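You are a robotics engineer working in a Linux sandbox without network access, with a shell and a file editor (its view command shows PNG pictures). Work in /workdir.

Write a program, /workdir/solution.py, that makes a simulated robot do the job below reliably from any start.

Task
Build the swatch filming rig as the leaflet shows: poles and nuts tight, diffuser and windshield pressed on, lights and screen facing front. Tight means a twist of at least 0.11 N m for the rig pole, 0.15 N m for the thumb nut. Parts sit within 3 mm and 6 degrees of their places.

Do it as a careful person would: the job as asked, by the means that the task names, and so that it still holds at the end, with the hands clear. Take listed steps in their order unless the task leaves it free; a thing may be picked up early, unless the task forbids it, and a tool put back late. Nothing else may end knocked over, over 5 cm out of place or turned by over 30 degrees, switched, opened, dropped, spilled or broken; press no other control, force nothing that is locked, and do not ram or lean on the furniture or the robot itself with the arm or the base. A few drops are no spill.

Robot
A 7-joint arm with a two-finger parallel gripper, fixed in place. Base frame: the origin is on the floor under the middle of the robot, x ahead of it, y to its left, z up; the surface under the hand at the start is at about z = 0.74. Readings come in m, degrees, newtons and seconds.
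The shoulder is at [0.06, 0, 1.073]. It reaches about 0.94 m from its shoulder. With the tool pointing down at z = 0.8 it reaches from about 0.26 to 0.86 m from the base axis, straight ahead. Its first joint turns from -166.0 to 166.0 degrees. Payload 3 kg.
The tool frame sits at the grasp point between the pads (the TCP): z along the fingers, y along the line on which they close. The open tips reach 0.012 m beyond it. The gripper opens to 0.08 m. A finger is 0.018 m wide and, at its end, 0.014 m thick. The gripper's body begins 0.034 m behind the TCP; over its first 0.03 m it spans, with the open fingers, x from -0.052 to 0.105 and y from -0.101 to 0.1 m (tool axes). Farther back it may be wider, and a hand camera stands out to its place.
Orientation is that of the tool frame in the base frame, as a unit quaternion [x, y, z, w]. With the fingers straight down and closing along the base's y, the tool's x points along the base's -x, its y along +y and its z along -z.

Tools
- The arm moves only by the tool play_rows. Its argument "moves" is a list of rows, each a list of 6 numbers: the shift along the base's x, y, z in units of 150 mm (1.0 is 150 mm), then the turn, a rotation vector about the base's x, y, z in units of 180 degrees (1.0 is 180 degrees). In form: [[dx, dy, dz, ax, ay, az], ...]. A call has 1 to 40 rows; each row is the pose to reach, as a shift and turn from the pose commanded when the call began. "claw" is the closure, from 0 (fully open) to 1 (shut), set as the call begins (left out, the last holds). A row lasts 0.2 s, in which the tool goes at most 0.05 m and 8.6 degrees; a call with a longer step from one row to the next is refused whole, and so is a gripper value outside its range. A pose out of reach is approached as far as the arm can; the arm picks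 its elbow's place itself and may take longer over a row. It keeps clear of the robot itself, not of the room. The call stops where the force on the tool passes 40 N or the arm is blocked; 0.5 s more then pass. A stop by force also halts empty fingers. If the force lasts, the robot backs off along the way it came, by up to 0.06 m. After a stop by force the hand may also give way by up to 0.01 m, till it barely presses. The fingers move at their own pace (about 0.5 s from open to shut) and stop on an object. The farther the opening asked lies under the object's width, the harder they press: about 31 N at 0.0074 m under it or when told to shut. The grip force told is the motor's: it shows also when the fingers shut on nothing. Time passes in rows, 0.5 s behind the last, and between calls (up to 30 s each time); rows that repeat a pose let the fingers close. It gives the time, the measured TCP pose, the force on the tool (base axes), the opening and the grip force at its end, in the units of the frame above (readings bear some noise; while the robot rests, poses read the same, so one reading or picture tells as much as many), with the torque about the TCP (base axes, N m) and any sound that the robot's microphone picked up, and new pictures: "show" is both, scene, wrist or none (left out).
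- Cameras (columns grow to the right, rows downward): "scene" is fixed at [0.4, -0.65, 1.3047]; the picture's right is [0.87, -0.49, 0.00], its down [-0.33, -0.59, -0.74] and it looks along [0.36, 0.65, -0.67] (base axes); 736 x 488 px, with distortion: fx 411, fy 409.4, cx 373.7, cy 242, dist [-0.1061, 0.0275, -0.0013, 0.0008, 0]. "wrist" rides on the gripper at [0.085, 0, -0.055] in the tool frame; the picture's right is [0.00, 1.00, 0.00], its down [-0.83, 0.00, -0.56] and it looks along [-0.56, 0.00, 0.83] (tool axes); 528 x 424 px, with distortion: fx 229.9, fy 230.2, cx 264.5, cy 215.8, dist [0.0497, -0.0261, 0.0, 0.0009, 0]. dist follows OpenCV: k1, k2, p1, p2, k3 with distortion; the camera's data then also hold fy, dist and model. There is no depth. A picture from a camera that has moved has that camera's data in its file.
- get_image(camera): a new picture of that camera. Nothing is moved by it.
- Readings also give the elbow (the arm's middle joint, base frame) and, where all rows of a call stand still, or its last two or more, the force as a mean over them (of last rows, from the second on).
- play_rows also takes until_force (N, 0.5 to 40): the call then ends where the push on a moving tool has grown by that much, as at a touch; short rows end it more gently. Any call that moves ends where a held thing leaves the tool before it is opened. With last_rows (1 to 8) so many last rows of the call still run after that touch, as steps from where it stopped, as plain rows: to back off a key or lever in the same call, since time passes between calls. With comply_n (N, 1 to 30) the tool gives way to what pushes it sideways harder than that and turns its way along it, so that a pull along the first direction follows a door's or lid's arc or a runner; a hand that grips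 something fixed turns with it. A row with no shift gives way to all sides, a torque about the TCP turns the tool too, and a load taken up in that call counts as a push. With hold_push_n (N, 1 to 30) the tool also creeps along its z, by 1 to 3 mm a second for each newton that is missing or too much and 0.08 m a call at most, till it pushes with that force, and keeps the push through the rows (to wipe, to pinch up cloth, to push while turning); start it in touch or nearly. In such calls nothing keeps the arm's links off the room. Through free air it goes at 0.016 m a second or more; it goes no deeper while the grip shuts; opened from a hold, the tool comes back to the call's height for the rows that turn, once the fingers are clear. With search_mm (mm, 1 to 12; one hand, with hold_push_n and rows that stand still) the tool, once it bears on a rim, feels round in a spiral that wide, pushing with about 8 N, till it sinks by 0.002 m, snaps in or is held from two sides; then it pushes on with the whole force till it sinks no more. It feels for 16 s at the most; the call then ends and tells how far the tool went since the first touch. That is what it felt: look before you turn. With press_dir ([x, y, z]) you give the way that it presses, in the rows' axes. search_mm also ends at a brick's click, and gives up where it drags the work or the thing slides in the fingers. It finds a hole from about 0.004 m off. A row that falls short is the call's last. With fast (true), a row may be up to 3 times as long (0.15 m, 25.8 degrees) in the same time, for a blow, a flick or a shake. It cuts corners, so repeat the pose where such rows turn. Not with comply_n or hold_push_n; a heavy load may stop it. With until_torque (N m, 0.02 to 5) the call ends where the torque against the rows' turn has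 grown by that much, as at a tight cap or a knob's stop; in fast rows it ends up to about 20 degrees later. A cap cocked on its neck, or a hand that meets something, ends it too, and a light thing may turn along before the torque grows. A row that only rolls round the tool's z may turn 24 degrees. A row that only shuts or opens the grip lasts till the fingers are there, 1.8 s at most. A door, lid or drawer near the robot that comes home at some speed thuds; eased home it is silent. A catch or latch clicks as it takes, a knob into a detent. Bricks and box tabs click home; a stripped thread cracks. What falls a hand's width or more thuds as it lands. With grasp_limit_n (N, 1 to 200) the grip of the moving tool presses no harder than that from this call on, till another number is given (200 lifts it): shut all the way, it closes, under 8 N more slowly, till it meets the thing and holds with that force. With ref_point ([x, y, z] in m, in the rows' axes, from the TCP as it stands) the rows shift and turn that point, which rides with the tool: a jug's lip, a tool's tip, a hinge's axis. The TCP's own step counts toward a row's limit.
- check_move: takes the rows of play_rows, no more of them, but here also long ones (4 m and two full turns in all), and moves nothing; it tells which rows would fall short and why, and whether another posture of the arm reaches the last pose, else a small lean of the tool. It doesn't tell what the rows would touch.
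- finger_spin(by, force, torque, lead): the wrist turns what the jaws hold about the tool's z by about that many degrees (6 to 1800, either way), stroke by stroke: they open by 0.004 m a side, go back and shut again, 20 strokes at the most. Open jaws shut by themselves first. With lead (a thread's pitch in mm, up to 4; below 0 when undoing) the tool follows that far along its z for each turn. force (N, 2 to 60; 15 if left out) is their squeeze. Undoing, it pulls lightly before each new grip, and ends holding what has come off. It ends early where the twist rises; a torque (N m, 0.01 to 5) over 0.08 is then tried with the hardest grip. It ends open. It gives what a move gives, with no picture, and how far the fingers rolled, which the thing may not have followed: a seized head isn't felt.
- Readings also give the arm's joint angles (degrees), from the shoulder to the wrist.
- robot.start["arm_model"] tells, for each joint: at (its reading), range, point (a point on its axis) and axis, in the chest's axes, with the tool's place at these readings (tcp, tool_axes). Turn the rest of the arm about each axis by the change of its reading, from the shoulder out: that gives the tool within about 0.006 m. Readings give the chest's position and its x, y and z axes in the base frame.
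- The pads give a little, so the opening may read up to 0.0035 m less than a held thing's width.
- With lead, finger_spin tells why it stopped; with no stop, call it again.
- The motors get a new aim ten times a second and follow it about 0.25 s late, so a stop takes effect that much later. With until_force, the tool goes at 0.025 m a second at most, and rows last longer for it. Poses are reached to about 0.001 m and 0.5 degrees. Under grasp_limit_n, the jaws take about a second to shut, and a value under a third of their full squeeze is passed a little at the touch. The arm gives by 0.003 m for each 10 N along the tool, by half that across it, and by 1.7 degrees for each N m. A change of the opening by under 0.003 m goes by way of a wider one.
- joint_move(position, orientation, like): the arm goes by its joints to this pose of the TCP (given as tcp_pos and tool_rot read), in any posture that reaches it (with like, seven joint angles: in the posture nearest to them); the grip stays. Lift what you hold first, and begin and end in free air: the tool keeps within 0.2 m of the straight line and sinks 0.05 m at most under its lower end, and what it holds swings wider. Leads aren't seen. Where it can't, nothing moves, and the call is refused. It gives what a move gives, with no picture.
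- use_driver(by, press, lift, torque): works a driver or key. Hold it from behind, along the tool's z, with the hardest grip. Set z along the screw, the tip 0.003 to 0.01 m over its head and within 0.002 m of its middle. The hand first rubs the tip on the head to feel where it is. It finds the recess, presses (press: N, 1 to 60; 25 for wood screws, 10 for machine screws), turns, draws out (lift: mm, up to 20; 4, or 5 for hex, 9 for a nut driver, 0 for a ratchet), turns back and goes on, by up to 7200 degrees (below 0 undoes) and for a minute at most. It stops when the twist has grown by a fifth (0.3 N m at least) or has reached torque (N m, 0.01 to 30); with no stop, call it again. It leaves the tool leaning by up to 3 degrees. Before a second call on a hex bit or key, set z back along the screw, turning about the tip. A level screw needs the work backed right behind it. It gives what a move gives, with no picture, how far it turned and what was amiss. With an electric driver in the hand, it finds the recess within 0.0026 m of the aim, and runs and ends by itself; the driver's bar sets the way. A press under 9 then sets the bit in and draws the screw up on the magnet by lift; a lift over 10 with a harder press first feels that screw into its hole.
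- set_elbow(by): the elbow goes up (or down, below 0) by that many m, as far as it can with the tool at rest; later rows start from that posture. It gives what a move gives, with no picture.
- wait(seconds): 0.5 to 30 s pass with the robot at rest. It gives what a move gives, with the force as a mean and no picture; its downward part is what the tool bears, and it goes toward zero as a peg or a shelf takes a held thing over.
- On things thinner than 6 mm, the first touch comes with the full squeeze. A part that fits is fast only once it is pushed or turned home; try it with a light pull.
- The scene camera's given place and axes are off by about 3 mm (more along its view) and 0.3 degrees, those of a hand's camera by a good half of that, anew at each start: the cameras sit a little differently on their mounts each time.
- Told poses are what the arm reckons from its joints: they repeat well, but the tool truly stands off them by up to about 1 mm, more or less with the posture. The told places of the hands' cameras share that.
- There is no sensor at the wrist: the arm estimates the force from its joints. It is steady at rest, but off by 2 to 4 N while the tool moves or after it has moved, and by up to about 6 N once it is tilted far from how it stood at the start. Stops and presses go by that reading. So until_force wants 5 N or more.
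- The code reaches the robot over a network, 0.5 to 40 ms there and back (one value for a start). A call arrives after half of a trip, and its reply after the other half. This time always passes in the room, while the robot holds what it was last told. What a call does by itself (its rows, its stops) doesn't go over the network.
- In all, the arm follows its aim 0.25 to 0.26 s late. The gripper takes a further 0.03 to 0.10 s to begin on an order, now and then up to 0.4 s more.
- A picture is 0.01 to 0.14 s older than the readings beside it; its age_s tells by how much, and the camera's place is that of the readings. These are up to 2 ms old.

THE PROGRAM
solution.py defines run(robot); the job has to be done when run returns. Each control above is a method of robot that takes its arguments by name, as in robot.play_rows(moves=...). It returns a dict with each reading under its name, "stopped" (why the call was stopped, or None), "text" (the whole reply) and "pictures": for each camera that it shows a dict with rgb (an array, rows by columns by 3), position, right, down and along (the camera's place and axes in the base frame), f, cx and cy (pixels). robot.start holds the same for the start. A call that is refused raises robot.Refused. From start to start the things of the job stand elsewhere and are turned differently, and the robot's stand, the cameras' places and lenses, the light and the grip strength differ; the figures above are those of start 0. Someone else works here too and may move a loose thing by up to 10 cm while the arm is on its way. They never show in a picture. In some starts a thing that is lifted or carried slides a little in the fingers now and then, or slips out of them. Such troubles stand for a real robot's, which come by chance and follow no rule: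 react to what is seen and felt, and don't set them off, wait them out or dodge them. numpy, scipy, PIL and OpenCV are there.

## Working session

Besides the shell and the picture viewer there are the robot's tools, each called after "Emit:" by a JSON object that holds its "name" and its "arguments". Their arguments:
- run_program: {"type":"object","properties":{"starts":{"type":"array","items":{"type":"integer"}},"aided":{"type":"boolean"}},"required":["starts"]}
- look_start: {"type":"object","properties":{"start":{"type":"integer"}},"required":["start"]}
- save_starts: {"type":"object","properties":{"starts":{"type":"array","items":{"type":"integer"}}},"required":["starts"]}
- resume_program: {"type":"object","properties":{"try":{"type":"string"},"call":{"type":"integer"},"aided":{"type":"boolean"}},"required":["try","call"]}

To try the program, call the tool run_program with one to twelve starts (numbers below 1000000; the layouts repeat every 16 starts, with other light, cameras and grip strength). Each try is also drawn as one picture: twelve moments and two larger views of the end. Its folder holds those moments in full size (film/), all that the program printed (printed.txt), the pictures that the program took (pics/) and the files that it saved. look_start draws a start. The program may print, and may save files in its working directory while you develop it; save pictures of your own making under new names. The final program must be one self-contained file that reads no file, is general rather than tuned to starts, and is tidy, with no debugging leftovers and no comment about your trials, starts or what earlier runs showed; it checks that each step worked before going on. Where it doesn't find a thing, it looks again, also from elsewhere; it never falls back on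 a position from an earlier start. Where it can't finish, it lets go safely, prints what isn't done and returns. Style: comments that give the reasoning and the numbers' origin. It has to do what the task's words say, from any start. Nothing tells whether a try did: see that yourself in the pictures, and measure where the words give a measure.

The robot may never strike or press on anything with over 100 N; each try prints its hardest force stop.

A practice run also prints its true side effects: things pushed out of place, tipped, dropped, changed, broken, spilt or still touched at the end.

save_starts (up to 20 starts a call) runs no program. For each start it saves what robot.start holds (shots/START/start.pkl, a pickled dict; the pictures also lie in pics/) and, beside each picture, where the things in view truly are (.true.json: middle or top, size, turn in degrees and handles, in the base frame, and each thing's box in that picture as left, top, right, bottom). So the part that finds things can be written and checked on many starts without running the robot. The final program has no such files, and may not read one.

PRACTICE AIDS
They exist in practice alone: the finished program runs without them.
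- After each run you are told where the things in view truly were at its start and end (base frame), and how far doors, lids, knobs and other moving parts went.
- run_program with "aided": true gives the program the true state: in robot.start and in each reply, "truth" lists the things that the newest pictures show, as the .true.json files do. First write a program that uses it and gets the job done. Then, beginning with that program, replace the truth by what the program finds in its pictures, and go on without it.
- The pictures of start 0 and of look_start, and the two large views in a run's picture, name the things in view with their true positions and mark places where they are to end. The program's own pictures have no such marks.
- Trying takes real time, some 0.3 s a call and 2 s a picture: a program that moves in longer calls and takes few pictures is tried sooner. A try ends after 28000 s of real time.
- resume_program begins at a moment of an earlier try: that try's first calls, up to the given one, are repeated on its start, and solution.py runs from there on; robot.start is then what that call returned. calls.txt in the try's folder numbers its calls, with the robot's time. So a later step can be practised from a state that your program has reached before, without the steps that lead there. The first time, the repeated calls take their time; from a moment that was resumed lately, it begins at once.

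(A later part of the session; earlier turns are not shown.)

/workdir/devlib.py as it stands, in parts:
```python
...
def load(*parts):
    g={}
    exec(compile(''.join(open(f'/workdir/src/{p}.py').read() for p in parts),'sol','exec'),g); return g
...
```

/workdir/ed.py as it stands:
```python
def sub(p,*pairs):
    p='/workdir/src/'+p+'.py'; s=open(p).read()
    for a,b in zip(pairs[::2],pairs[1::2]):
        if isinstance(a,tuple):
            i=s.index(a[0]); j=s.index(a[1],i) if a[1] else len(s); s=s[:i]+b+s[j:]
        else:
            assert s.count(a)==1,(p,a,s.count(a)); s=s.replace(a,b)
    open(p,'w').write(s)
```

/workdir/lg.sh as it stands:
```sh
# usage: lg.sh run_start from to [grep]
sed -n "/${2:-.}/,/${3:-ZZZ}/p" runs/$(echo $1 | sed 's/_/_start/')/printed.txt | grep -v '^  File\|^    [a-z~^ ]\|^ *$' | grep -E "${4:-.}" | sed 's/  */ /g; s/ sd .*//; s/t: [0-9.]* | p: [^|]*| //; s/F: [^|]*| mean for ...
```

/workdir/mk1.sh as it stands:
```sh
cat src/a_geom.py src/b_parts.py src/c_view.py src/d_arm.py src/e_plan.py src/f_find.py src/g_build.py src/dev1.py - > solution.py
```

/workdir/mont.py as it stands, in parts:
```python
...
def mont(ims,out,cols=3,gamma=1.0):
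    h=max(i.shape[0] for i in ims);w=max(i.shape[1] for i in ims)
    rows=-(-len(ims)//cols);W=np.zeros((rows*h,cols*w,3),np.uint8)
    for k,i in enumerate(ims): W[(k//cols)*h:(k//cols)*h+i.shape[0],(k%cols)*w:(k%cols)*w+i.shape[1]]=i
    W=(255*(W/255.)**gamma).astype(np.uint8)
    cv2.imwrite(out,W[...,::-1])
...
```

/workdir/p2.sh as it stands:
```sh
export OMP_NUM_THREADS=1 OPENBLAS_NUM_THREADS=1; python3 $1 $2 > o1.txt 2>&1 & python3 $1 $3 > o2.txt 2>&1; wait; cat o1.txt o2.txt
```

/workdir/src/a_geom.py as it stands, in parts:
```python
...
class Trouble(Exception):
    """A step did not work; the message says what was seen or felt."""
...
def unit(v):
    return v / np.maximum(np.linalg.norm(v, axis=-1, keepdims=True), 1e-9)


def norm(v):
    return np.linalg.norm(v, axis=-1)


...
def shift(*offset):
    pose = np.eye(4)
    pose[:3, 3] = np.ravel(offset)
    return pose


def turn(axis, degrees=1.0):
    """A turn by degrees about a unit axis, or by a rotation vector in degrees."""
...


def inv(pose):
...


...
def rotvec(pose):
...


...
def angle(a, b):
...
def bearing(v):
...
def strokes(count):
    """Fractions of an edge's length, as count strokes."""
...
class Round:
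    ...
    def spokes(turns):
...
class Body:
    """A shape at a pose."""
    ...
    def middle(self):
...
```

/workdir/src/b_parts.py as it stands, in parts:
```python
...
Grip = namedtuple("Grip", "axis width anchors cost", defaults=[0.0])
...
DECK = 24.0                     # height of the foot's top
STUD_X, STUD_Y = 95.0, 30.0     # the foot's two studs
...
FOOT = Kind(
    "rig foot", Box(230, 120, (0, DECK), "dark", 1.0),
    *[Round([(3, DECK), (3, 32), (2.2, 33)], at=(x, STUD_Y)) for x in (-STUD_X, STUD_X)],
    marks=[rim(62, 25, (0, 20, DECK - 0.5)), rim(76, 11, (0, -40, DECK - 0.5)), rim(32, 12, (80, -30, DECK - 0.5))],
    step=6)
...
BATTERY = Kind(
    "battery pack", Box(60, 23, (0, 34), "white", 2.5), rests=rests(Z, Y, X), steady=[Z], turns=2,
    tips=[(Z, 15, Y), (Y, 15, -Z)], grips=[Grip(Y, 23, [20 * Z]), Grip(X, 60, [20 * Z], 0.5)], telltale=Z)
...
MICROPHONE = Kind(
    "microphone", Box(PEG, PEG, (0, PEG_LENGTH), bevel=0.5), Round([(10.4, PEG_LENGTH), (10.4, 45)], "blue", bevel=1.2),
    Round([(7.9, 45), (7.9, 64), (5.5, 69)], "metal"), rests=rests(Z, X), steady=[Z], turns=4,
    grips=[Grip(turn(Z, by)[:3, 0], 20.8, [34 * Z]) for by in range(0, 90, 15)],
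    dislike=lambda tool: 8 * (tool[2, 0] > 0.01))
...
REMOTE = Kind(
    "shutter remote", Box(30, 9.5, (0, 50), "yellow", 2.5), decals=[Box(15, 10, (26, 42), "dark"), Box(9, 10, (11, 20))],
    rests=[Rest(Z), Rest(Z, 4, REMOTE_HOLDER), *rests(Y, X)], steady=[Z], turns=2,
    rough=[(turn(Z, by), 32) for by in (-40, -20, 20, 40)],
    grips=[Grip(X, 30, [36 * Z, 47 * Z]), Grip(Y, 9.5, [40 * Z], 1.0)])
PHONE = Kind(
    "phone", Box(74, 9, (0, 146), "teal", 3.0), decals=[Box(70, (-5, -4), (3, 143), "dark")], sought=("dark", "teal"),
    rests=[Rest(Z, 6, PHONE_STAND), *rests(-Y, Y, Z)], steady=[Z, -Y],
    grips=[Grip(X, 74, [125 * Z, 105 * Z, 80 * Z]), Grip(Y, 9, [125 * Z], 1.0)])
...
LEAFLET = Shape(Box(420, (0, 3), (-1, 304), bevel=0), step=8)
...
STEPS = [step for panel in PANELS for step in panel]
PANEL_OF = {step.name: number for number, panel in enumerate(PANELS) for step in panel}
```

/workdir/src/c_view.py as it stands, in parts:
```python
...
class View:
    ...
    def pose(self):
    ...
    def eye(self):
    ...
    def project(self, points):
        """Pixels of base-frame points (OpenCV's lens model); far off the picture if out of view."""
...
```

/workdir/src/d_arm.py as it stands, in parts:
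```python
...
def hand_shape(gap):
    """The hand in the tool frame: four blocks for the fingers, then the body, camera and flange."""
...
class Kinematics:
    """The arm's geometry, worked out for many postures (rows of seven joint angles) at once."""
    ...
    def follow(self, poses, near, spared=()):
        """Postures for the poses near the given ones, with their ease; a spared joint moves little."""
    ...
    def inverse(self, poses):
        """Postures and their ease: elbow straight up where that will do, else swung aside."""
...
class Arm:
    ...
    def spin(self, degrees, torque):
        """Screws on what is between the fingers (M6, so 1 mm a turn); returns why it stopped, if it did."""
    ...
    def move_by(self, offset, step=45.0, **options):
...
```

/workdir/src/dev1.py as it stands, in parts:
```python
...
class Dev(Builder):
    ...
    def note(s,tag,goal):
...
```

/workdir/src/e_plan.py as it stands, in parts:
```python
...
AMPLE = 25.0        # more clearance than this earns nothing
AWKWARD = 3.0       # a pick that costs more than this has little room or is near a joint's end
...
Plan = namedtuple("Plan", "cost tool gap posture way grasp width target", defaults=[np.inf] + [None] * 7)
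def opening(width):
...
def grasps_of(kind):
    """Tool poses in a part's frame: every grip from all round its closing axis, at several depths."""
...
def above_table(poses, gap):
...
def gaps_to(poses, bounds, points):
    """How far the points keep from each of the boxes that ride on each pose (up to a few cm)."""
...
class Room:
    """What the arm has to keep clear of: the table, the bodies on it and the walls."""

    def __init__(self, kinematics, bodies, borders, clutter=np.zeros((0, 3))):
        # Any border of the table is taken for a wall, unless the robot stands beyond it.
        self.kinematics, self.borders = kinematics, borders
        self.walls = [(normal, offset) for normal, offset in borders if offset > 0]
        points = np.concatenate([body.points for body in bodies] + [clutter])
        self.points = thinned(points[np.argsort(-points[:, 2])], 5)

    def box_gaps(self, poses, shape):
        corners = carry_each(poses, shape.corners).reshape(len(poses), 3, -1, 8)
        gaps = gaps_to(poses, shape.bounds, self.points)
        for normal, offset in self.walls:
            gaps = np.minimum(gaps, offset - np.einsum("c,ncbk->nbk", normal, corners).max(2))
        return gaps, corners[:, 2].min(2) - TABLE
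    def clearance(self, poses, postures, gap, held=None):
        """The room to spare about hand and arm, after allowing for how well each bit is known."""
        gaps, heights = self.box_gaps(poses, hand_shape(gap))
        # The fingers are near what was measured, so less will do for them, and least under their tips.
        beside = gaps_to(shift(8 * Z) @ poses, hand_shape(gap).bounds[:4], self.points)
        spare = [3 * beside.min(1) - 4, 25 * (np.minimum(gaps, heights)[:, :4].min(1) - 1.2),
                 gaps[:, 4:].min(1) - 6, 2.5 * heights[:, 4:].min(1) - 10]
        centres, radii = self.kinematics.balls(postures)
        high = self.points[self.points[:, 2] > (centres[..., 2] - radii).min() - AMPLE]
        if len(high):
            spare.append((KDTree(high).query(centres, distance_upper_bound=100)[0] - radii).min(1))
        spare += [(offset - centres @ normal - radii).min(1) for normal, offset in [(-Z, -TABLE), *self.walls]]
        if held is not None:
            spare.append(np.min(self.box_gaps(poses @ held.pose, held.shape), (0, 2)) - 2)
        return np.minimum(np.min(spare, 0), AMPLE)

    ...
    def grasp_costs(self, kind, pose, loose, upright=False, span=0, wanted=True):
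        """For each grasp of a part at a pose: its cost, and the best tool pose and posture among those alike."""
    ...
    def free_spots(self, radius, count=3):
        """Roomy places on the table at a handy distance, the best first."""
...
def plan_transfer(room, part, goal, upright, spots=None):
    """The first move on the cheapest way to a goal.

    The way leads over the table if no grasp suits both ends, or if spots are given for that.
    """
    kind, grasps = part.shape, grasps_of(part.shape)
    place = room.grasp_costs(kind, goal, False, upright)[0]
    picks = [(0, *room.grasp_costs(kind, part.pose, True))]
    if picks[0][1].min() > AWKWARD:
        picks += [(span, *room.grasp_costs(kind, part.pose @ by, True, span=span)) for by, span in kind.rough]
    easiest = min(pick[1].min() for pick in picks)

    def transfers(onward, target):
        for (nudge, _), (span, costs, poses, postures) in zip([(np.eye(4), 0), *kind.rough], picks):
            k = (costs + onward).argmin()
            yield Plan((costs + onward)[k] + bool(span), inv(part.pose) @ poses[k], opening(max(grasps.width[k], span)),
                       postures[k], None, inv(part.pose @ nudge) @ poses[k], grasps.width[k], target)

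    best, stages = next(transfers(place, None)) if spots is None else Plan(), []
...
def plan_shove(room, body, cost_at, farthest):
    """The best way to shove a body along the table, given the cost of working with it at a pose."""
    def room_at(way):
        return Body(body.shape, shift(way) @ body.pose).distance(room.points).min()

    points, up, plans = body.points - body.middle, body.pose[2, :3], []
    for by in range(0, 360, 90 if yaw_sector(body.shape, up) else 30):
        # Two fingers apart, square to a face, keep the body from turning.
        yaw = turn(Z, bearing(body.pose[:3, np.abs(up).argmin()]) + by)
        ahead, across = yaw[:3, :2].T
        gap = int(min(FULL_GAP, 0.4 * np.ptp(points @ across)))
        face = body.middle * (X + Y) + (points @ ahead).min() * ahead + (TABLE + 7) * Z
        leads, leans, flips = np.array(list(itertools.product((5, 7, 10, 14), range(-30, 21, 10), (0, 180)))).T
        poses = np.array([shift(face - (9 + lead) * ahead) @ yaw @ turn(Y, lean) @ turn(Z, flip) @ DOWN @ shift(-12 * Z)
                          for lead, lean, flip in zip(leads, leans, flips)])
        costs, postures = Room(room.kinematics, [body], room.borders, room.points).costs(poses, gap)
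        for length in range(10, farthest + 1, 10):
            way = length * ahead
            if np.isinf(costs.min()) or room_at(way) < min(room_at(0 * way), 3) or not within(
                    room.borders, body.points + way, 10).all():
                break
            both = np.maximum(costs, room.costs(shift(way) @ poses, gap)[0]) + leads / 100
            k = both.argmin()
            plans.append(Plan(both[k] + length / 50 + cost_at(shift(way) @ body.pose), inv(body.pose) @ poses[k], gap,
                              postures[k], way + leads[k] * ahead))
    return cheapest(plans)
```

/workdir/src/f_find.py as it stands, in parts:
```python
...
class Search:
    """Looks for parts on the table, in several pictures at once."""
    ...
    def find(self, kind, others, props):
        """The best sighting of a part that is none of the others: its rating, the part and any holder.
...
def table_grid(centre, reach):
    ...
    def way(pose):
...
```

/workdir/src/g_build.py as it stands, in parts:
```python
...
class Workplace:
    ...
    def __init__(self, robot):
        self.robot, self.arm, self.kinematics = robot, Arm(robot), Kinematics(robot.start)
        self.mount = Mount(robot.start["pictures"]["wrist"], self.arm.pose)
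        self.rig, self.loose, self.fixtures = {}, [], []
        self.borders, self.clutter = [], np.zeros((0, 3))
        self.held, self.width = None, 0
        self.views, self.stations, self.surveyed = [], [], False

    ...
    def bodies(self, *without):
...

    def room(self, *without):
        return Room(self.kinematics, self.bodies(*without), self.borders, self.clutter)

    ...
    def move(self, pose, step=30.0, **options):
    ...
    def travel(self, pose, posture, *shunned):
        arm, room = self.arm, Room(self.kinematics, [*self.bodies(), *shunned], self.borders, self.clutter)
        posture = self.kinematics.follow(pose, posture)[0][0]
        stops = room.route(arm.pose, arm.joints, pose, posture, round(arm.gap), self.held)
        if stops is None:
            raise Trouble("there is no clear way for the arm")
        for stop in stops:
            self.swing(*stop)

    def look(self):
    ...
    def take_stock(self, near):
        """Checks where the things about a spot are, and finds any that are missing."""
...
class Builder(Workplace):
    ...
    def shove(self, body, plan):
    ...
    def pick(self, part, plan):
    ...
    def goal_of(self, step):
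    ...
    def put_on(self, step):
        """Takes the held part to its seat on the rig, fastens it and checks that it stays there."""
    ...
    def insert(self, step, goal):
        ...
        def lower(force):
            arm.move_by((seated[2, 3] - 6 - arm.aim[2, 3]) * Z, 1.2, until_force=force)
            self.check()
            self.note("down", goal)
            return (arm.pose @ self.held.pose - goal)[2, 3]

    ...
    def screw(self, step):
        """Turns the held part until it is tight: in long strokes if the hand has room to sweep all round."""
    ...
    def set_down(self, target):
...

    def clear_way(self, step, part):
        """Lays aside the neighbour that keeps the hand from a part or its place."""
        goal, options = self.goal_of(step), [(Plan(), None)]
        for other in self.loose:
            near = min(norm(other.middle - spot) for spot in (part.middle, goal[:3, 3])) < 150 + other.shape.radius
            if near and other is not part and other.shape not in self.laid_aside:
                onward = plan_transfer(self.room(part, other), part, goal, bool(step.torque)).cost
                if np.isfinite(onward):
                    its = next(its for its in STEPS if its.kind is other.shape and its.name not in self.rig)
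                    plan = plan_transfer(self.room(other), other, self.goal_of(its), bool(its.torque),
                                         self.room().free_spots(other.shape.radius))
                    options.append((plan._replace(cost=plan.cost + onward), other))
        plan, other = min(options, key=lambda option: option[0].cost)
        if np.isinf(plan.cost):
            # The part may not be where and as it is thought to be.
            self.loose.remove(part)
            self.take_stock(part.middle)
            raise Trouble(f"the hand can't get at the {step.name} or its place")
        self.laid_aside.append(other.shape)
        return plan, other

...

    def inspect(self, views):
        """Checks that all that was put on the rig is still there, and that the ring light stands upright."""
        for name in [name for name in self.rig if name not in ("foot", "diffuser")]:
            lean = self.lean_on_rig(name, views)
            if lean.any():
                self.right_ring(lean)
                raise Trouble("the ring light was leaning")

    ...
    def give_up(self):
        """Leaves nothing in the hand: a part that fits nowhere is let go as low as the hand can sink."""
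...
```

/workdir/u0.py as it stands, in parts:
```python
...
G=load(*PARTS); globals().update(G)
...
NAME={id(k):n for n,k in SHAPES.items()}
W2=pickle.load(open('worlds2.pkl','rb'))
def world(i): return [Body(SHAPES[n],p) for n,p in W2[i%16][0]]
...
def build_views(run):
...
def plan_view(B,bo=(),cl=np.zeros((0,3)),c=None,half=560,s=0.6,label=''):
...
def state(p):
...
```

```bash
cd /workdir; for r in runs/03[0-4]_*; do grep -B3 '^label' $r/printed.txt | grep -E '^label|FIND' | grep -A1 'FIND batt' | grep -B1 '^label' | sed 's/  */ /g; s/array//g' | cut -c1-90 | paste - - | head -5; done | grep -v '^--' | head -14
cat > e40.py <<'EOF'
from ed import sub
sub('a_geom','''        eye = eye - self.at
        for r0, r1, z0, z1 in''','''        eye, widest = eye - self.at, self.radii.argmax()
        if norm(eye[:2]) < 1.5 * self.radii[widest] and 0 < widest < len(self.radii) - 1:
            out = self.spokes(strokes(16))
            yield self.at + self.radii[widest] * out + self.heights[widest] * Z, out
        for r0, r1, z0, z1 in''')
sub('b_parts','''    tips=[(Z, 15, Y), (Y, 15, -Z)], grips=[Grip(Y, 23, [20 * Z]), Grip(X, 60, [20 * Z], 0.5)], telltale=Z)''',
'''    tips=[(Z, 15, Y), (Y, 15, -Z)], rough=[(shift(by * Y), 23 + 2 * abs(by)) for by in (-22, -12, 12, 22)],
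    grips=[Grip(Y, 23, [20 * Z]), Grip(X, 60, [20 * Z], 0.5)], telltale=Z)''',
'rough: turns that the shutting fingers may give it, with the width that they then span.','rough: moves that the shutting fingers may give it, with the width that they then span.',
'''first, as the tall ones would be in the hand's way. Torques are half as much again as asked for.''','''first, as the tall ones would be in the hand's way.''',
'shift(-STUD_X, STUD_Y, DECK), ["foot"], 9, 0.2)','shift(-STUD_X, STUD_Y, DECK), ["foot"], 9, 0.11)',
'shift(STUD_X, STUD_Y, DECK), ["foot"], 9, 0.2)','shift(STUD_X, STUD_Y, DECK), ["foot"], 9, 0.11)',
'["left pole", "cross bar"], 8, 0.23)','["left pole", "cross bar"], 8, 0.15)','["right pole", "cross bar"], 8, 0.23)','["right pole", "cross bar"], 8, 0.15)')
sub('e_plan','''        picks += [(span, *room.grasp_costs(kind, part.pose @ by, True, span=span)) for by, span in kind.rough]
''','''        for by, span in kind.rough:
            along_closing = norm(np.cross(grasps.poses[:, :3, 1], by[:3, 3])) < 5
            picks.append((span, *room.grasp_costs(kind, part.pose @ by, True, span=span, wanted=along_closing)))
''')
sub('d_arm','''    def spin(self, degrees, torque):''','''    def spin(self, degrees, torque, squeeze):''','force=20, torque=torque','force=squeeze, torque=torque')
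sub('g_build',
'''        if not max(plan.width - 4.5, 1.2) < arm.gap < max(plan.width, self.width) + 3:''','''        if not max(plan.width - 4.5, 1.2) < arm.gap < np.clip(self.width, plan.width, plan.width + 2) + 3:''',
'''            self.screw(step)
''','''            self.screw(step, goal)
''',
('    def screw(self, step):','    def set_down'),'''    def screw(self, step, goal):
        """Turns the held part until it is tight: in long strokes if the hand has room to sweep all round."""
        arm, home = self.arm, self.arm.aim
        poses = np.array([home @ turn(Z, by) for by in range(0, 360, 10)])
        postures = self.kinematics.follow(poses, arm.joints)[0]
        roomy = self.room().clearance(poses, postures, opening(self.width)).min() > 4
        # The threads go down by 1 mm a turn.
        stroke, depth = 720 if roomy else 40, (home @ self.held.pose - goal)[2, 3]
        for turns in np.arange(0, depth + 10, stroke / 360):
            # A weak grip slips before it has a good margin over the twist needed; then a small one has to do.
            margin, squeeze = (0.08, 20) if turns < depth + 2 else (0.06 if turns < depth + 4 else 0.03, 60)
            stopped = arm.spin(stroke, step.torque + margin, squeeze)
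            self.note("spin", home @ self.held.pose)
            if "torque asked for" in str(stopped):
                return
            # The hand wanders from stroke to stroke, and drags the rig along.
            roll = bearing((inv(home) @ arm.aim)[:3, 0]) if roomy else 0
            arm.move(shift(-min(turns + stroke / 360, depth) * Z) @ home @ turn(Z, roll))
        self.untight.append(step.name)

''',
'''        self.hanging = False        # whether the diffuser is yet to be pressed on
''','''        self.hanging = False        # whether the diffuser is yet to be pressed on
        self.untight = []           # parts that were screwed on without the twist being felt to rise
''',
'''        print("The rig is built.")
''','''        print("All parts are on the rig.")
''',
'''        builder.give_up()
''','''        builder.give_up()
    for name in builder.untight:
        print(f"Not done: the {name} wasn't felt to come tight.")
''',
'''            self.travel(shift((height + 35) * out) @ goal @ inv(self.held.pose), posture)
            views = [self.look()]
            self.arm.move_by(-35 * out, 5, until_force=8)
''','''            # The last stretch is straight; it is cut short where the arm's reach ends.
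            stretch = np.array([shift((height + by) * out) @ goal @ inv(self.held.pose) for by in range(35, -1, -5)])
            first = stretch[np.minimum(self.kinematics.follow(stretch, posture)[1], 0.25).argmax()]
            self.travel(first, posture)
            views = [self.look()]
            self.arm.move(stretch[-1], 5, until_force=8)
''',
'''            self.arm.move_by(35 * out, 9)
''','''            self.arm.move(first, 9)
''')
sub('f_find','''A plain face varies by under 6 %; print makes that over 15 %,''','''A plain face varies by under 6 %; print makes that over 10 %,''','levels.std() - 0.1','levels.std() - 0.075')
EOF
tail -c 60 src/g_build.py | od -c | tail -3; PYTHONPATH=. python3 e40.py;  python3 w9.py 034_65:155=batt 028_49:118=batt
```

```text
 FIND battery pack 6 0.51 (([ 722., -557., 757.]), 2, ([-0., -0., 1.]), 1)	label -0.00028253347 -0.0
label 0.0037159547 -0.0	--
 FIND battery pack 14 0.50 (([ 721., -557., 757.]), 2, ([ 0., -0., 1.]), 1)	label 0.012130164 -0.0
 FIND battery pack 14 0.48 (([794., 63., 757.]), 169, ([0., 0., 1.]), 1)	label 0.02746538 -0.0
0000040   )  \n                                   b   u   i   l   d   e
0000060   r   .   g   i   v   e   _   u   p   (   )  \n
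0000074
034_65:155 batt [ 722. -558.  757.] [-0. -0.  1.] pick inf 0 place 3.189164194877952 26 plan inf False None 2s foot [599. -84. 757.] -90 was [599. -83. 756.]
028_49:118 batt [ 723. -557.  757.] [-0. -0.  1.] pick inf 0 place 3.2244613355856444 26 plan inf False None 2s foot [598. -83. 757.] -89 was [599. -83. 756.]
```

```bash
cd /workdir; cat > r2.py <<'EOF'
from u0 import *
B,bo,cl,K=state('034_65:155'); part=[b for b in B if b.shape is BATTERY][0]
r=Room(K,[b for b in B if b is not part],bo,cl)
for off in (22,):
  g=grasps_of(BATTERY); poses=(shift(off*Y)@part.pose@BATTERY.alike[:1,None]@g.poses).reshape(-1,4,4); w=g.width
  ok=(np.abs(poses[:,2,1])<.05)&above_table(poses,35)&(w<30); poses,w=poses[ok],w[ok]
  q,e=K.inverse(poses); k=e>0.0; poses,w,q,e=poses[k],w[k],q[k],e[k]
  S={'phone':[b for b in B if b.shape is PHONE][0].points,'rest':cl[norm(cl[:,:2]-[640,-485])<70],'other':cl[cl[:,1]<-560],'mic':[b for b in B if b.shape is MICROPHONE][0].points}
  for P,W,Q,E in zip(poses,w,q,e):
    if P[2,0]<0 or P[2,3]<770: continue
    T=np.array([shift(up*Z)@P@shift(-back*Z) for back,up in((0,0),(25,0),(25,50))]); qq,ee=K.follow(T,Q)
    out=''
    for n,p in S.items():
        gp=gaps_to(T,hand_shape(79).bounds,p); out+=' %s %.0f@%s'%(n,gp.min(),''.join(map(str,np.unravel_index(gp.argmin(),gp.shape))))
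    print(W,'%.0f %.0f'%(angle(P[:3,2],-Z),P[2,3]),ee,out,r.clearance(T,qq,79))
c=cl[(cl[:,1]<-560)&(cl[:,1]>-690)&(cl[:,0]>660)&(cl[:,0]<760)]
for z in np.unique(c[:,2]): p=c[c[:,2]==z]; print(z,len(p),p[:,:2].min(0),p[:,:2].max(0))
V=[v for v in build_views('034_65') if v.n in(159,167)]
for v,px in zip(V,((193,204),(220,178))):
    g=table_grid((700,-650),100).reshape(-1,3); print(g[norm(v.project(g)-px).argmin()])
EOF
python3 r2.py
```

```text
23 52 771 [0.9  1.18 1.36]  phone 50@00 rest 0@05 other -11@15 mic 3@09 [-12.41 -16.94  -4.41]
23 52 772 [0.91 1.19 1.36]  phone 50@00 rest 2@05 other -10@15 mic 3@09 [-13.33 -15.74  -3.5 ]
23 52 774 [0.92 1.2  1.36]  phone 50@00 rest 3@05 other -9@15 mic 3@09 [-14.24 -14.56  -2.59]
23 45 771 [0.87 1.15 1.31]  phone 50@00 rest 9@05 other -1@05 mic 15@09 [-6.86 -6.51 -4.11]
23 45 773 [0.88 1.16 1.32]  phone 50@00 rest 10@05 other -1@05 mic 16@09 [-7.36 -5.45 -3.05]
23 45 774 [0.88 1.16 1.32]  phone 50@00 rest 11@05 other -1@05 mic 16@09 [-7.36 -6.06 -1.99]
23 37 771 [0.78 1.07 1.15]  phone 38@04 rest 16@05 other -2@05 mic 33@09 [-7.86 -7.86 -2.77]
23 37 773 [0.79 1.08 1.15]  phone 38@04 rest 17@05 other -2@05 mic 34@09 [-7.86 -7.86 -1.58]
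23 37 774 [0.8  1.08 1.15]  phone 38@04 rest 18@06 other -2@05 mic 35@09 [-7.86 -7.86 -0.39]
23 30 772 [0.46 0.66 0.59]  phone 32@05 rest 20@06 other -2@05 mic 50@00 [-7.86 -7.86  1.25]
23 30 773 [0.46 0.66 0.59]  phone 32@05 rest 21@06 other -2@05 mic 50@00 [-7.86 -7.86  2.73]
23 30 775 [0.46 0.65 0.58]  phone 32@05 rest 22@06 other -2@05 mic 50@00 [-7.86 -7.86  4.22]
759.0 5 [ 700. -660.] [ 710. -640.]
773.0 7 [ 700. -680.] [ 710. -630.]
787.0 9 [ 700. -680.] [ 710. -630.]
801.0 8 [ 700. -680.] [ 710. -640.]
815.0 7 [ 700. -680.] [ 710. -640.]
829.0 5 [ 690. -670.] [ 700. -640.]
843.0 2 [ 690. -650.] [ 690. -640.]
857.0 2 [ 680. -640.] [ 690. -640.]
[ 710. -655.  740.]
[ 715. -660.  740.]
```

```bash
cd /workdir; cat > r2.py <<'EOF'
from u0 import *
for st in ('034_65:155','028_49:118'):
  B,bo,cl,K=state(st); part=[b for b in B if b.shape is BATTERY][0]
  for ph in (None,PHONE):
    r=Room(K,[b for b in B if b is not part and b.shape is not ph],bo,cl); g=grasps_of(BATTERY); print(st,ph and 'no phone')
    for dx in (0,-18):
      for off in (0,12,22):
        print(dx,off,np.array([r.grasp_costs(BATTERY,shift(dx,off,0)@part.pose@turn(Z,y),True,span=26+2*off,wanted=g.width<30)[0].min() for y in range(-40,41,10)]))
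EOF
python3 r2.py
```

```text
034_65:155 None
0 0 [inf inf inf inf inf inf inf inf inf]
0 12 [ inf 9.26  inf  inf  inf  inf  inf  inf  inf]
0 22 [inf inf inf inf inf inf inf inf inf]
-18 0 [inf inf inf inf inf inf inf inf inf]
-18 12 [6.62  inf  inf  inf  inf  inf  inf  inf  inf]
-18 22 [inf inf inf inf inf inf inf inf inf]
034_65:155 no phone
0 0 [inf inf inf inf inf inf inf inf inf]
0 12 [1.85 6.02  inf  inf  inf  inf  inf  inf  inf]
0 22 [0.65 1.32 4.48  inf  inf  inf  inf  inf  inf]
-18 0 [inf inf inf inf inf inf inf inf inf]
-18 12 [6.62  inf  inf  inf  inf  inf  inf  inf  inf]
-18 22 [1.87 3.45  inf  inf  inf  inf  inf  inf  inf]
028_49:118 None
0 0 [inf inf inf inf inf inf inf inf inf]
0 12 [inf inf inf inf inf inf inf inf inf]
0 22 [ inf  inf 8.71  inf  inf  inf  inf  inf  inf]
-18 0 [inf inf inf inf inf inf inf inf inf]
-18 12 [inf inf inf inf inf inf inf inf inf]
-18 22 [inf inf inf inf inf inf inf inf inf]
028_49:118 no phone
0 0 [inf inf inf inf inf inf inf inf inf]
0 12 [2.39 8.41  inf  inf  inf  inf  inf  inf  inf]
0 22 [0.74 1.47 8.53  inf  inf  inf  inf  inf  inf]
-18 0 [inf inf inf inf inf inf inf inf inf]
-18 12 [inf inf inf inf inf inf inf inf inf]
-18 22 [2.43 4.29  inf  inf  inf  inf  inf  inf  inf]
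```

```bash
cd /workdir; cat > e41.py <<'EOF'
from ed import sub
sub('b_parts','''    tips=[(Z, 15, Y), (Y, 15, -Z)], rough=[(shift(by * Y), 23 + 2 * abs(by)) for by in (-22, -12, 12, 22)],
    grips=[Grip(Y, 23, [20 * Z]), Grip(X, 60, [20 * Z], 0.5)], telltale=Z)''','''    tips=[(Z, 15, Y), (Y, 15, -Z)], grips=[Grip(Y, 23, [20 * Z]), Grip(X, 60, [20 * Z], 0.5)], telltale=Z)''',
'rough: moves that the shutting','rough: turns that the shutting')
sub('e_plan',('        for by, span in kind.rough:\n','    easiest = '),'''        picks += [(span, *room.grasp_costs(kind, part.pose @ by, True, span=span, wanted=grasps.width == grasps.width.min()))
                  for by, span in kind.rough]
''',
'''    """What the arm has to keep clear of: the table, the bodies on it and the walls."""

    def __init__(self, kinematics, bodies, borders, clutter=np.zeros((0, 3))):
''','''    """What the arm has to keep clear of: the table, the bodies on it and the walls.

    squeeze: by how much the usual safety margins are cut, for a tight spot.
    """

    def __init__(self, kinematics, bodies, borders, clutter=np.zeros((0, 3)), squeeze=0):
''',
'''        self.kinematics, self.borders = kinematics, borders
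''','''        self.kinematics, self.borders, self.squeeze = kinematics, borders, squeeze
''',
'return np.minimum(np.min(spare, 0), AMPLE)','return np.minimum(np.min(spare, 0) + self.squeeze, AMPLE)',
'Room(room.kinematics, [body], room.borders, room.points)','Room(room.kinematics, [body], room.borders, room.points, room.squeeze)')
sub('g_build','np.clip(self.width, plan.width, plan.width + 2) + 3:','plan.width + 3.5:',
'''        self.borders, self.clutter = [], np.zeros((0, 3))
''','''        self.borders, self.clutter, self.squeeze = [], np.zeros((0, 3)), 0
''',
'''    def room(self, *without):
        return Room(self.kinematics, self.bodies(*without), self.borders, self.clutter)''','''    def room(self, *without, also=()):
        return Room(self.kinematics, [*self.bodies(*without), *also], self.borders, self.clutter, self.squeeze)''',
'''self.arm, Room(self.kinematics, [*self.bodies(), *shunned], self.borders, self.clutter)''','''self.arm, self.room(also=shunned)''',
('    def clear_way(self','    def inspect('),'''    def plan_clearing(self, step, part):
        """The best plan to lay aside a neighbour that keeps the hand from a part or its place, and the neighbour."""
        goal, options = self.goal_of(step), [(Plan(), None)]
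        for other in self.loose:
            near = min(norm(other.middle - spot) for spot in (part.middle, goal[:3, 3])) < 150 + other.shape.radius
            if near and other is not part and other.shape not in self.laid_aside:
                onward = plan_transfer(self.room(part, other), part, goal, bool(step.torque)).cost
                if np.isfinite(onward):
                    its = next(its for its in STEPS if its.kind is other.shape and its.name not in self.rig)
                    plan = plan_transfer(self.room(other), other, self.goal_of(its), bool(its.torque),
                                         self.room().free_spots(other.shape.radius))
                    options.append((plan._replace(cost=plan.cost + onward), other))
        return min(options, key=lambda option: option[0].cost)

    def plan_next(self, steps):
        """The next move towards the first of a panel's steps that can be taken without much bother."""
        for self.squeeze in (0, 2, 4):
            options = []
            for step in steps:
                options += [(plan_transfer(self.room(part), part, self.goal_of(step), bool(step.torque)), step, part)
                            for part in self.loose if part.shape is step.kind]
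                plan, chosen, part = min(options, key=lambda option: option[0].cost)
                if plan.cost < 5 * AWKWARD:
                    break
            if np.isfinite(plan.cost):
                return plan, chosen, part
            plan, neighbour = self.plan_clearing(chosen, part)
            if np.isfinite(plan.cost):
                self.laid_aside.append(neighbour.shape)
                return plan, chosen, neighbour
        # The part may not be where and as it is thought to be.
        self.loose.remove(part)
        self.take_stock(part.middle)
        raise Trouble(f"the hand can't get at the {chosen.name} or its place")

    def advance(self, steps):
        plan, step, part = self.plan_next(steps)
        if plan.way is not None:
            return self.shove(part, plan)
        self.pick(part, plan)
        return self.put_on(step) if plan.target is None else self.set_down(plan.target)

''')
sub('d_arm','def spin(self, degrees, torque, squeeze)','def spin(self, degrees, torque, force)','force=squeeze','force=force')
sub('g_build','margin, squeeze = (0.08','margin, force = (0.08','step.torque + margin, squeeze)','step.torque + margin, force)')
EOF
PYTHONPATH=. python3 e41.py; cat v1.py; time sh p2.sh v1.py "0 1 2 3 4 5 6 7" "8 9 10 11 12 13 14 15" | cut -c1-260
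```

```text
from u0 import *
for i in map(int,sys.argv[1:]):
    K=Kinematics(pickle.load(open(f'shots/{i}/start.pkl','rb'))); B=world(i); bo=W2[i][1]; cl=np.zeros((0,3))
    if os.path.exists(f'/tmp/found{i+16}.pkl'):
        F,bo,cl=pickle.load(open(f'/tmp/found{i+16}.pkl','rb')); B=[b for b in B if b.shape is not LEAFLET]+[Body(LEAFLET,p) for n,p in F if n=='LEAFLET']
        cl=cl[KDTree(np.concatenate([b.points for b in B])).query(cl)[0]>2500]
    foot=[b for b in B if b.shape is FOOT][0]; out=f'{i}: studs {[round(norm((carry(foot.pose,(x,30,0))-K.shoulder)[:2])) for x in (-95,95)]} '; t=time.time()
    for s in STEPS:
        goal=foot.pose@s.seat; out+=' '+s.name.split()[-1][:4]
        for k in range(4):
            part,p=min([(b,plan_transfer(r,b,goal,bool(s.torque))) for b in B if b.shape is s.kind and not hasattr(b,'done') for r in [Room(K,[o for o in B if o is not b],bo,cl)]],key=lambda o:o[1].cost)
            out+=' %.1f'%p.cost+'r'*int(p.grasp is not None and not np.allclose(p.grasp,p.tool))
            if p.way is not None and np.isfinite(p.cost): part.pose=shift(p.way-5*unit(p.way))@part.pose; out+='S%.0f'%norm(p.way); continue
            if p.target is None or np.isinf(p.cost): break
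            part.pose=p.target; out+='>'
        if s.torque:
            r=Room(K,[o for o in B if o is not part],bo,cl); T=np.array([goal@turn(Z,y)@p.grasp for y in range(0,360,10)]); q,e=K.inverse(T); c=r.clearance(T,q,opening(p.width))
            if c.min()<10 or np.median(e)<.6: out+='(sweep %.0f %d ease %.1f)'%(c.min(),(c<5).sum(),np.median(e))
        part.pose=goal; part.done=1
    print(out,'%.0fs'%(time.time()-t),flush=True)
0: studs [506, 325]  pack 0.2 pole 0.0 pole 0.2 bar 1.1 nut 0.5 nut 1.3 ligh 0.2 micr 0.0 filt 0.6 wind 0.0 ligh 4.8 diff 3.9 remo 3.8 phon 1.5 64s
1: studs [568, 598]  pack 3.1 pole 0.0 pole 0.0 bar 6.8 nut 0.4 nut 1.4 ligh 2.8 micr 0.0 filt 2.2 wind 1.1 ligh 7.8 diff 4.5 remo 12.7r> 2.1 phon 1.5 69s
2: studs [464, 652]  pack 0.0 pole 0.0 pole 0.0 bar 1.4 nut 0.4 nut 0.5 ligh 0.2 micr 0.1 filt 2.5 wind 0.0 ligh 6.4 diff 10.1 remo 3.1 phon 1.5 67s
3: studs [289, 463]  pack 0.3 pole inf(sweep -188 36 ease 0.8) pole 0.0 bar 1.1 nut 2.8(sweep 25 0 ease 0.2) nut 4.7> 0.4 ligh 0.2 micr 8.8 filt 1.8 wind 0.1 ligh 5.8 diff 3.7 remo 6.0 phon 1.5 66s
4: studs [392, 531]  pack 0.0 pole 0.0 pole 0.0 bar 2.4 nut 1.9 nut 6.2> 0.4 ligh 0.2 micr 0.4 filt 2.0 wind 0.1 ligh 5.0 diff 3.7 remo 5.0> 2.0 phon 2.7 73s
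5: studs [451, 607]  pack 0.0 pole 0.0 pole 0.0 bar 1.6 nut 0.4 nut 0.4 ligh 0.5 micr 0.0 filt 1.6 wind 0.0 ligh 5.8 diff 3.7 remo 7.9r> 2.3 phon 1.5 69s
6: studs [603, 611]  pack 0.2 pole 0.0 pole 0.0 bar 8.5S15 6.1 nut 1.0 nut 7.7> 0.4 ligh 0.2 micr 0.0 filt 2.3 wind 0.0 ligh 10.9 diff 7.0 remo 4.4 phon 1.5 85s
7: studs [448, 603]  pack 0.0 pole 0.0 pole 0.0 bar 3.6 nut 3.2 nut 8.6> 0.4 ligh 0.2 micr 5.7 filt 0.9 wind 0.0 ligh 5.6 diff 3.8 remo 8.8r> 2.3 phon 1.5 62s
8: studs [575, 606]  pack 0.0 pole 0.0 pole 0.0 bar 7.4 nut 0.7 nut 1.3 ligh 0.2 micr 0.0 filt 0.7 wind 0.0 ligh 7.2 diff 4.5 remo inf phon 1.5 70s
9: studs [665, 684]  pack 0.0 pole 0.0 pole 0.0 bar 12.1S25 5.5 nut 0.4 nut 4.8> 0.4 ligh 1.5 micr 0.0 filt 2.5 wind 0.1 ligh 13.7> 7.3 diff 6.3 remo 1.8 phon 4.0 82s
10: studs [550, 584]  pack 0.2 pole 0.0 pole 0.0 bar 2.5 nut 0.4 nut 0.5 ligh 0.2 micr 0.2 filt 3.6 wind 0.0 ligh 13.2> 8.5 diff 17.1 remo 7.4> 1.9 phon 1.5 70s
11: studs [552, 592]  pack inf pole 0.0 pole 0.0 bar 14.7r> 0.1 nut 0.4 nut 0.4 ligh 0.2 micr 0.0 filt 1.0 wind 0.0 ligh 6.2 diff 4.0 remo 2.2 phon 1.5 76s
12: studs [779, 782]  pack 1.6 pole 0.1(sweep 8 0 ease 1.1) pole 0.0 bar 3.6 nut 0.4 nut 0.5 ligh 0.2 micr 0.0 filt 4.7 wind 0.0 ligh 12.0> 7.3 diff 9.0 remo inf phon 1.6 70s
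13: studs [622, 432]  pack 0.0 pole 0.0 pole 0.0 bar 5.7 nut 0.4 nut 4.4 ligh 0.5 micr 0.6 filt 1.7 wind 0.0 ligh 5.1 diff 3.7 remo 7.2> 2.0 phon 1.5 67s
14: studs [493, 475]  pack 0.0 pole 0.0 pole 0.0 bar 48.3S17 12.2S90 4.2 nut 0.4 nut 1.1 ligh 0.5 micr 0.0 filt 1.6 wind 0.0 ligh 5.9 diff 4.6 remo inf phon 2.0 75s
15: studs [613, 452]  pack 0.0 pole 0.0 pole 0.0 bar 4.3 nut 1.8 nut 8.8> 0.4 ligh 0.2 micr 0.1 filt 3.5 wind 0.1 ligh 4.8 diff 9.9 remo 3.0 phon 1.5 39s
real	9m16.115s
user	18m6.438s
sys	0m4.637s
```

```bash
cd /workdir; cat > r3.py <<'EOF'
from u0 import *
for i in map(int,sys.argv[1:]):
    K=Kinematics(pickle.load(open(f'shots/{i}/start.pkl','rb'))); B=world(i); bo=W2[i][1]
    F,bo,cl=pickle.load(open(f'/tmp/found{i+16}.pkl','rb')); B=[b for b in B if b.shape is not LEAFLET]+[Body(LEAFLET,p) for n,p in F if n=='LEAFLET']
    cl=cl[KDTree(np.concatenate([b.points for b in B])).query(cl)[0]>25]
    foot=[b for b in B if b.shape is FOOT][0]
    for s in STEPS[:-2]:
        part=[b for b in B if b.shape is s.kind and not hasattr(b,'done')][0]; part.pose=foot.pose@s.seat; part.done=1
    rem,ph=[[b for b in B if b.shape is k][0] for k in (REMOTE,PHONE)]; out=f'{i} z {rem.middle[2]:.0f}:'
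    for where in ('stand','rig','gone'):
        if where=='rig': ph.pose=foot.pose@STEPS[-1].seat
        if where=='gone': B.remove(ph)
        for sq in (0,4):
            p=plan_transfer(Room(K,[o for o in B if o is not rem],bo,cl,sq),rem,foot.pose@STEPS[-2].seat,False)
            out+=f' {where}{sq} %.1f'%p.cost+('r%.0f'%norm(rotvec(p.grasp@inv(p.tool))) if p.grasp is not None else '')+f' w{p.width}'+'>'*(p.target is not None)
    print(out,flush=True)
EOF
time sh p2.sh r3.py "8 12 1" "14 5 7"
```

```text
8 z 765: stand0 infr0 w30.0 stand4 infr0 w30.0 rig0 infr0 w30.0 rig4 12.1r0 w30.0> gone0 6.3r0 w30.0> gone4 6.0r0 w30.0>
12 z 765: stand0 infr0 w30.0 stand4 12.0r0 w9.5> rig0 infr0 w30.0 rig4 14.0r0 w30.0> gone0 7.8r0 w30.0> gone4 7.4r0 w30.0
1 z 765: stand0 12.7r40 w9.5> stand4 9.6r40 w9.5> rig0 infr0 w30.0 rig4 14.4r40 w9.5> gone0 9.1r40 w9.5> gone4 8.4r40 w9.5>
14 z 765: stand0 infr0 w30.0 stand4 infr0 w30.0 rig0 infr0 w30.0 rig4 infr0 w30.0 gone0 infr0 w30.0 gone4 infr0 w30.0
5 z 765: stand0 infr0 w30.0 stand4 infr0 w30.0 rig0 infr0 w30.0 rig4 infr0 w30.0 gone0 infr0 w30.0 gone4 infr0 w30.0
7 z 765: stand0 infr0 w30.0 stand4 infr0 w30.0 rig0 infr0 w30.0 rig4 infr0 w30.0 gone0 infr0 w30.0 gone4 14.9r20 w9.5>
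real	0m51.390s
user	1m17.799s
sys	0m0.895s
```

```bash
cd /workdir; cat >> u0.py <<'EOF'
import glob
def last_state(i):
    r=sorted(glob.glob(f'runs/02[78]_start{48+i}'))[-1]; n=max(int(p.split('state')[1][:-4]) for p in glob.glob(r+'/state*.pkl') if not pickle.load(open(p,'rb'))['held'])
    return state(r[5:].replace('_start','_')+f':{n}')
def built(i,upto):
    B,bo,cl,K=last_state(i); foot=B[0]
    for s in STEPS[:upto]:
        c=[b for b in B if b.shape is s.kind and not hasattr(b,'done')]
        if not c: c=[Body(s.kind,None)]; B+=c
        c[0].pose=foot.pose@s.seat; c[0].done=1
    return B,bo,cl,K
EOF
cat > r4.py <<'EOF'
from u0 import *
ims=[]
for i in (1,5,7,8,12,14):
    B,bo,cl,K=built(i,-2); rem=[b for b in B if b.shape is REMOTE][0]
    ims.append(plan_view(B,bo,cl,c=rem.middle,half=220,s=.7,label=f'{i} {rem.middle.round()}')[...,::-1])
mont(ims,'pics/a.png',3)
EOF
python3 r4.py
```

```text
(no output)
```

View /workdir/pics/a.png

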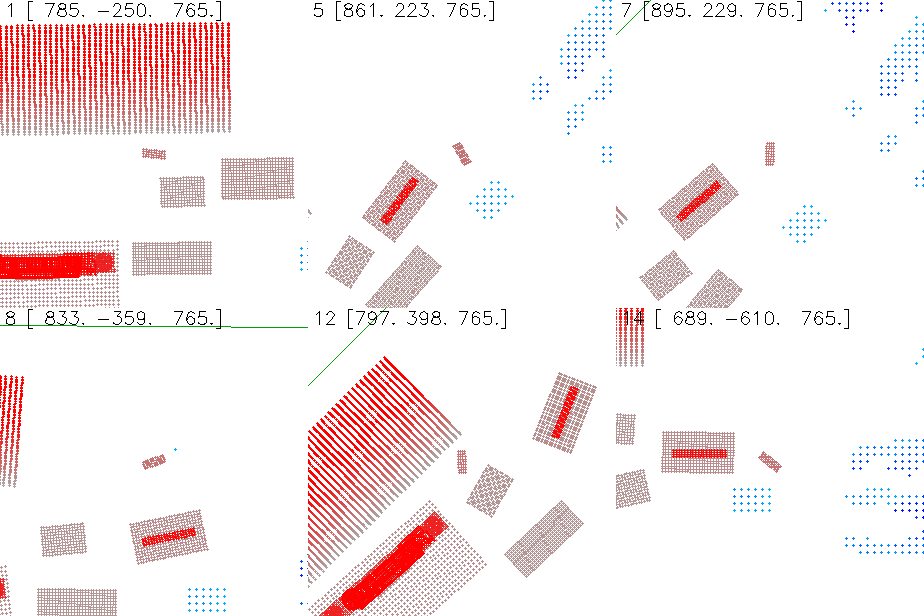

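```bash
cd /workdir; cat > v2.py <<'EOF'
# offline: the Builder's own planning from a saved state; args layout:first_step
from u0 import *
exec(open('src/g_build.py').read(),G)
for a in sys.argv[1:]:
    i,first=map(int,a.split(':')); t=time.time()
    B,bo,cl,K=built(i,first); b=G['Builder'].__new__(G['Builder']); foot=B[0]
    b.kinematics,b.borders,b.clutter,b.squeeze,b.laid_aside=K,bo,cl,0,[]
    b.rig={'foot':foot}; done=[x for x in B if hasattr(x,'done')]
    for s in STEPS[:first]: b.rig[s.name]=min([x for x in done if x.shape is s.kind],key=lambda x:norm(x.pose-foot.pose@s.seat).sum())
    kinds=[s.kind for s in STEPS]; b.loose=[x for x in B if x.shape in kinds and x not in done]; b.fixtures=[x for x in B[1:] if x.shape not in kinds]
    out=f'{i}:'
    for _ in range(40):
        left=[s for s in STEPS if s.name not in b.rig]
        if not left: break
        b.take_stock=lambda *a:None
        try: p,s,part=b.plan_next([s for s in left if PANEL_OF[s.name]==PANEL_OF[left[0].name]])
        except Trouble as e: out+=f' !!{e}'; break
        out+=' %s %.1f'%(NAME[id(part.shape)][:4].lower(),p.cost)+'r'*int(p.grasp is not None and not np.allclose(p.grasp,p.tool))+'q'*(b.squeeze//2)+'/%.0f'%angle((part.pose@p.tool)[:3,2],-Z)
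        if p.way is not None: part.pose=shift(p.way-5*unit(p.way))@part.pose; out+='S'
        elif p.target is not None: part.pose=p.target; out+='>'
        else: part.pose=foot.pose@s.seat; b.loose.remove(part); b.rig[s.name]=part
    print(out,'%.0fs'%(time.time()-t),flush=True)
EOF
sed -i 's/n=max(int(p.split/n=min(int(p.split/' u0.py; time sh p2.sh v2.py "8:-2 12:-2 1:-2" "14:-2 5:-2 7:-2"
```

```text
8: phon 1.5/30 remo 15.0q/38> remo 10.8q/60 8s
12: phon 1.6/45 remo 16.9q/45> remo 10.9q/52 9s
1: remo 12.2r/30> remo 2.2/60 phon 1.5/30 6s
14: phon 1.8/30 remo 16.1/30> remo 7.7/60 6s
5: remo 8.3r/23> remo 2.3/38 phon 1.5/53 6s
7: remo 9.3r/37> remo 2.3/38 phon 1.5/53 7s
real	0m22.991s
user	0m42.313s
sys	0m0.372s
```

```bash
cd /workdir; cat > e42.py <<'EOF'
from ed import sub
sub('e_plan',('        picks += [(span, *room','    easiest = '),'''        picks += [(span, *room.grasp_costs(kind, part.pose @ by, True, span=span)) for by, span in kind.rough]
''',
'''            k = (costs + onward).argmin()
            yield Plan((costs + onward)[k] + bool(span), inv(part.pose) @ poses[k], opening(max(grasps.width[k], span)),
                       postures[k], None, inv(part.pose @ nudge) @ poses[k], grasps.width[k], target)
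''','''            # The fingers turn a part more surely by its flat sides than by its ends.
            costs = costs + onward + bool(span) * np.where(grasps.width > grasps.width.min(), 5, 1)
            k = costs.argmin()
            yield Plan(costs[k], inv(part.pose) @ poses[k], opening(max(grasps.width[k], span)), postures[k], None,
                       inv(part.pose @ nudge) @ poses[k], grasps.width[k], target)
''')
EOF
PYTHONPATH=. python3 e42.py; sed -i "s/+'r'\*int(p.grasp is not None and not np.allclose(p.grasp,p.tool))/+('r%.0fw%.0f'%(norm(rotvec(p.grasp@inv(p.tool))),p.width) if p.grasp is not None and not np.allclose(p.grasp,p.tool) else '')/" v2.py; time sh p2.sh v2.py "8:-2 12:-2 1:-2" "14:-2 5:-2 7:-2"; sh lg.sh 034_79 "STEP shutter" "ZZZ" "pick|Trying|left" | head -8;  sh lg.sh 034_74 "STEP shutter" "ZZZ" "pick|Trying|left" | head -8; sh lg.sh 034_65 "STEP shutter" "ZZZ" "pick|Trying|left" | head -8
```

```text
8: phon 1.5/30 remo 15.0q/38> remo 10.8q/60 8s
12: remo 14.1r20w30/37> remo 1.8/30 phon 1.6/45 8s
1: remo 12.2r40w10/30> remo 2.2/60 phon 1.5/30 7s
14: phon 1.8/30 remo 16.1/30> remo 7.7/60 10s
5: remo 8.3r40w10/23> remo 2.3/38 phon 1.5/53 8s
7: remo 9.3r40w10/37> remo 2.3/38 phon 1.5/53 9s
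 pick shutter remote 819 cost 3.9 tilt 30 gap 42 [-0. 2. 53.] [ 20. 56. -2. 87. -10. 8. 15.] None False
Trying again: the shutter remote slipped out of the grip.
 on rig 859 left pole [0.25] 1
 on rig 859 left nut [0.] 0
 on rig 861 left nut [0.48] 1
 pick shutter remote 861 cost 3.9 tilt 30 gap 42 [ 0. 2. 53.] [ 20. 55. -2. 87. -10. 8. 14.] None False
 left true-goal [ 0.64 0.32 -0.18] 72.0 0 ('foot', ([ 0.26, 0.28, -0.82]), -107.0, 0)
 pick phone 896 cost 1.5 tilt 53 gap 80 [ 0. -2. 127.] [ 26. 61. -5. 77. -4. -10. -172.] None False
 pick shutter remote 1003 cost 7.3 tilt 45 gap 22 [-2. -0. 45.] [ 26. 65. -7. 69. -66. 17. -89.] None [620. 40. 740.]
 pick shutter remote 1038 cost 1.8 tilt 30 gap 42 [ 0. 2. 45.] [ 3. 44. 0. 96. 2. 71. -178.] None False
 left true-goal [ 0.35 -0.02 -0.27] -59.0 0 ('foot', ([ 2.01, 0.66, -0.81]), 121.0, 0)
 pick phone 1074 cost 1.5 tilt 30 gap 80 [ 0. -1. 137.] [ 14. 56. 1. 70. 20. 27. -36.] None False
Trying again: the phone slipped out of the grip.
 on rig 1135 left pole [0.44] 3
 on rig 1135 left nut [0.53] 3
 pick phone 1135 cost 1.5 tilt 30 gap 80 [ 0. -1. 114.] [ 15. 59. 1. 67. 19. 26. -33.] None False
 pick shutter remote 1143 cost 12.8 tilt 22 gap 44 [-1. 1. 56.] [-22. 55. 2. 79. 29. 36. 103.] None [580. 220. 740.]
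Trying again: the fingers shut to 9.6 mm on the shutter remote.
 on rig 1177 left pole [0.] 0
 on rig 1181 left pole [0.75] 1
 on rig 1181 left nut [0.61] 2
 pick shutter remote 1181 cost 9.9 tilt 30 gap 22 [-1. 0. 53.] [-23. 56. 3. 78. 41. 36. 90.] None [580. 220. 740.]
Trying again: the shutter remote slipped out of the grip.
 on rig 1215 left pole [0.] 0
real	0m27.246s
user	0m49.932s
sys	0m0.490s
```

```bash
cd /workdir; cat > e43.py <<'EOF'
from ed import sub
sub('g_build','''        while True:
            rating, found = Search(self.views, self.borders, self.fixtures[:1]).find(kind, others, props)
            # With few pictures a look-alike is easily taken for it.
''','''        sightings = []
        while True:
            rating, found = Search(self.views, self.borders, self.fixtures[:1]).find(kind, others, props)
            if found:
                # Pictures from afar lower the rating, but bear it out by singling out the same place.
                sightings.append((rating, found[0].middle))
                rating = max(rated for rated, place in sightings if norm(place - found[0].middle) < 8)
            # With few pictures a look-alike is easily taken for it.
''')
EOF
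PYTHONPATH=. python3 e43.py; echo 'PATIENCE=6' | sh mk1.sh; python3 -c "import solution"
```

```text
(no output)
```

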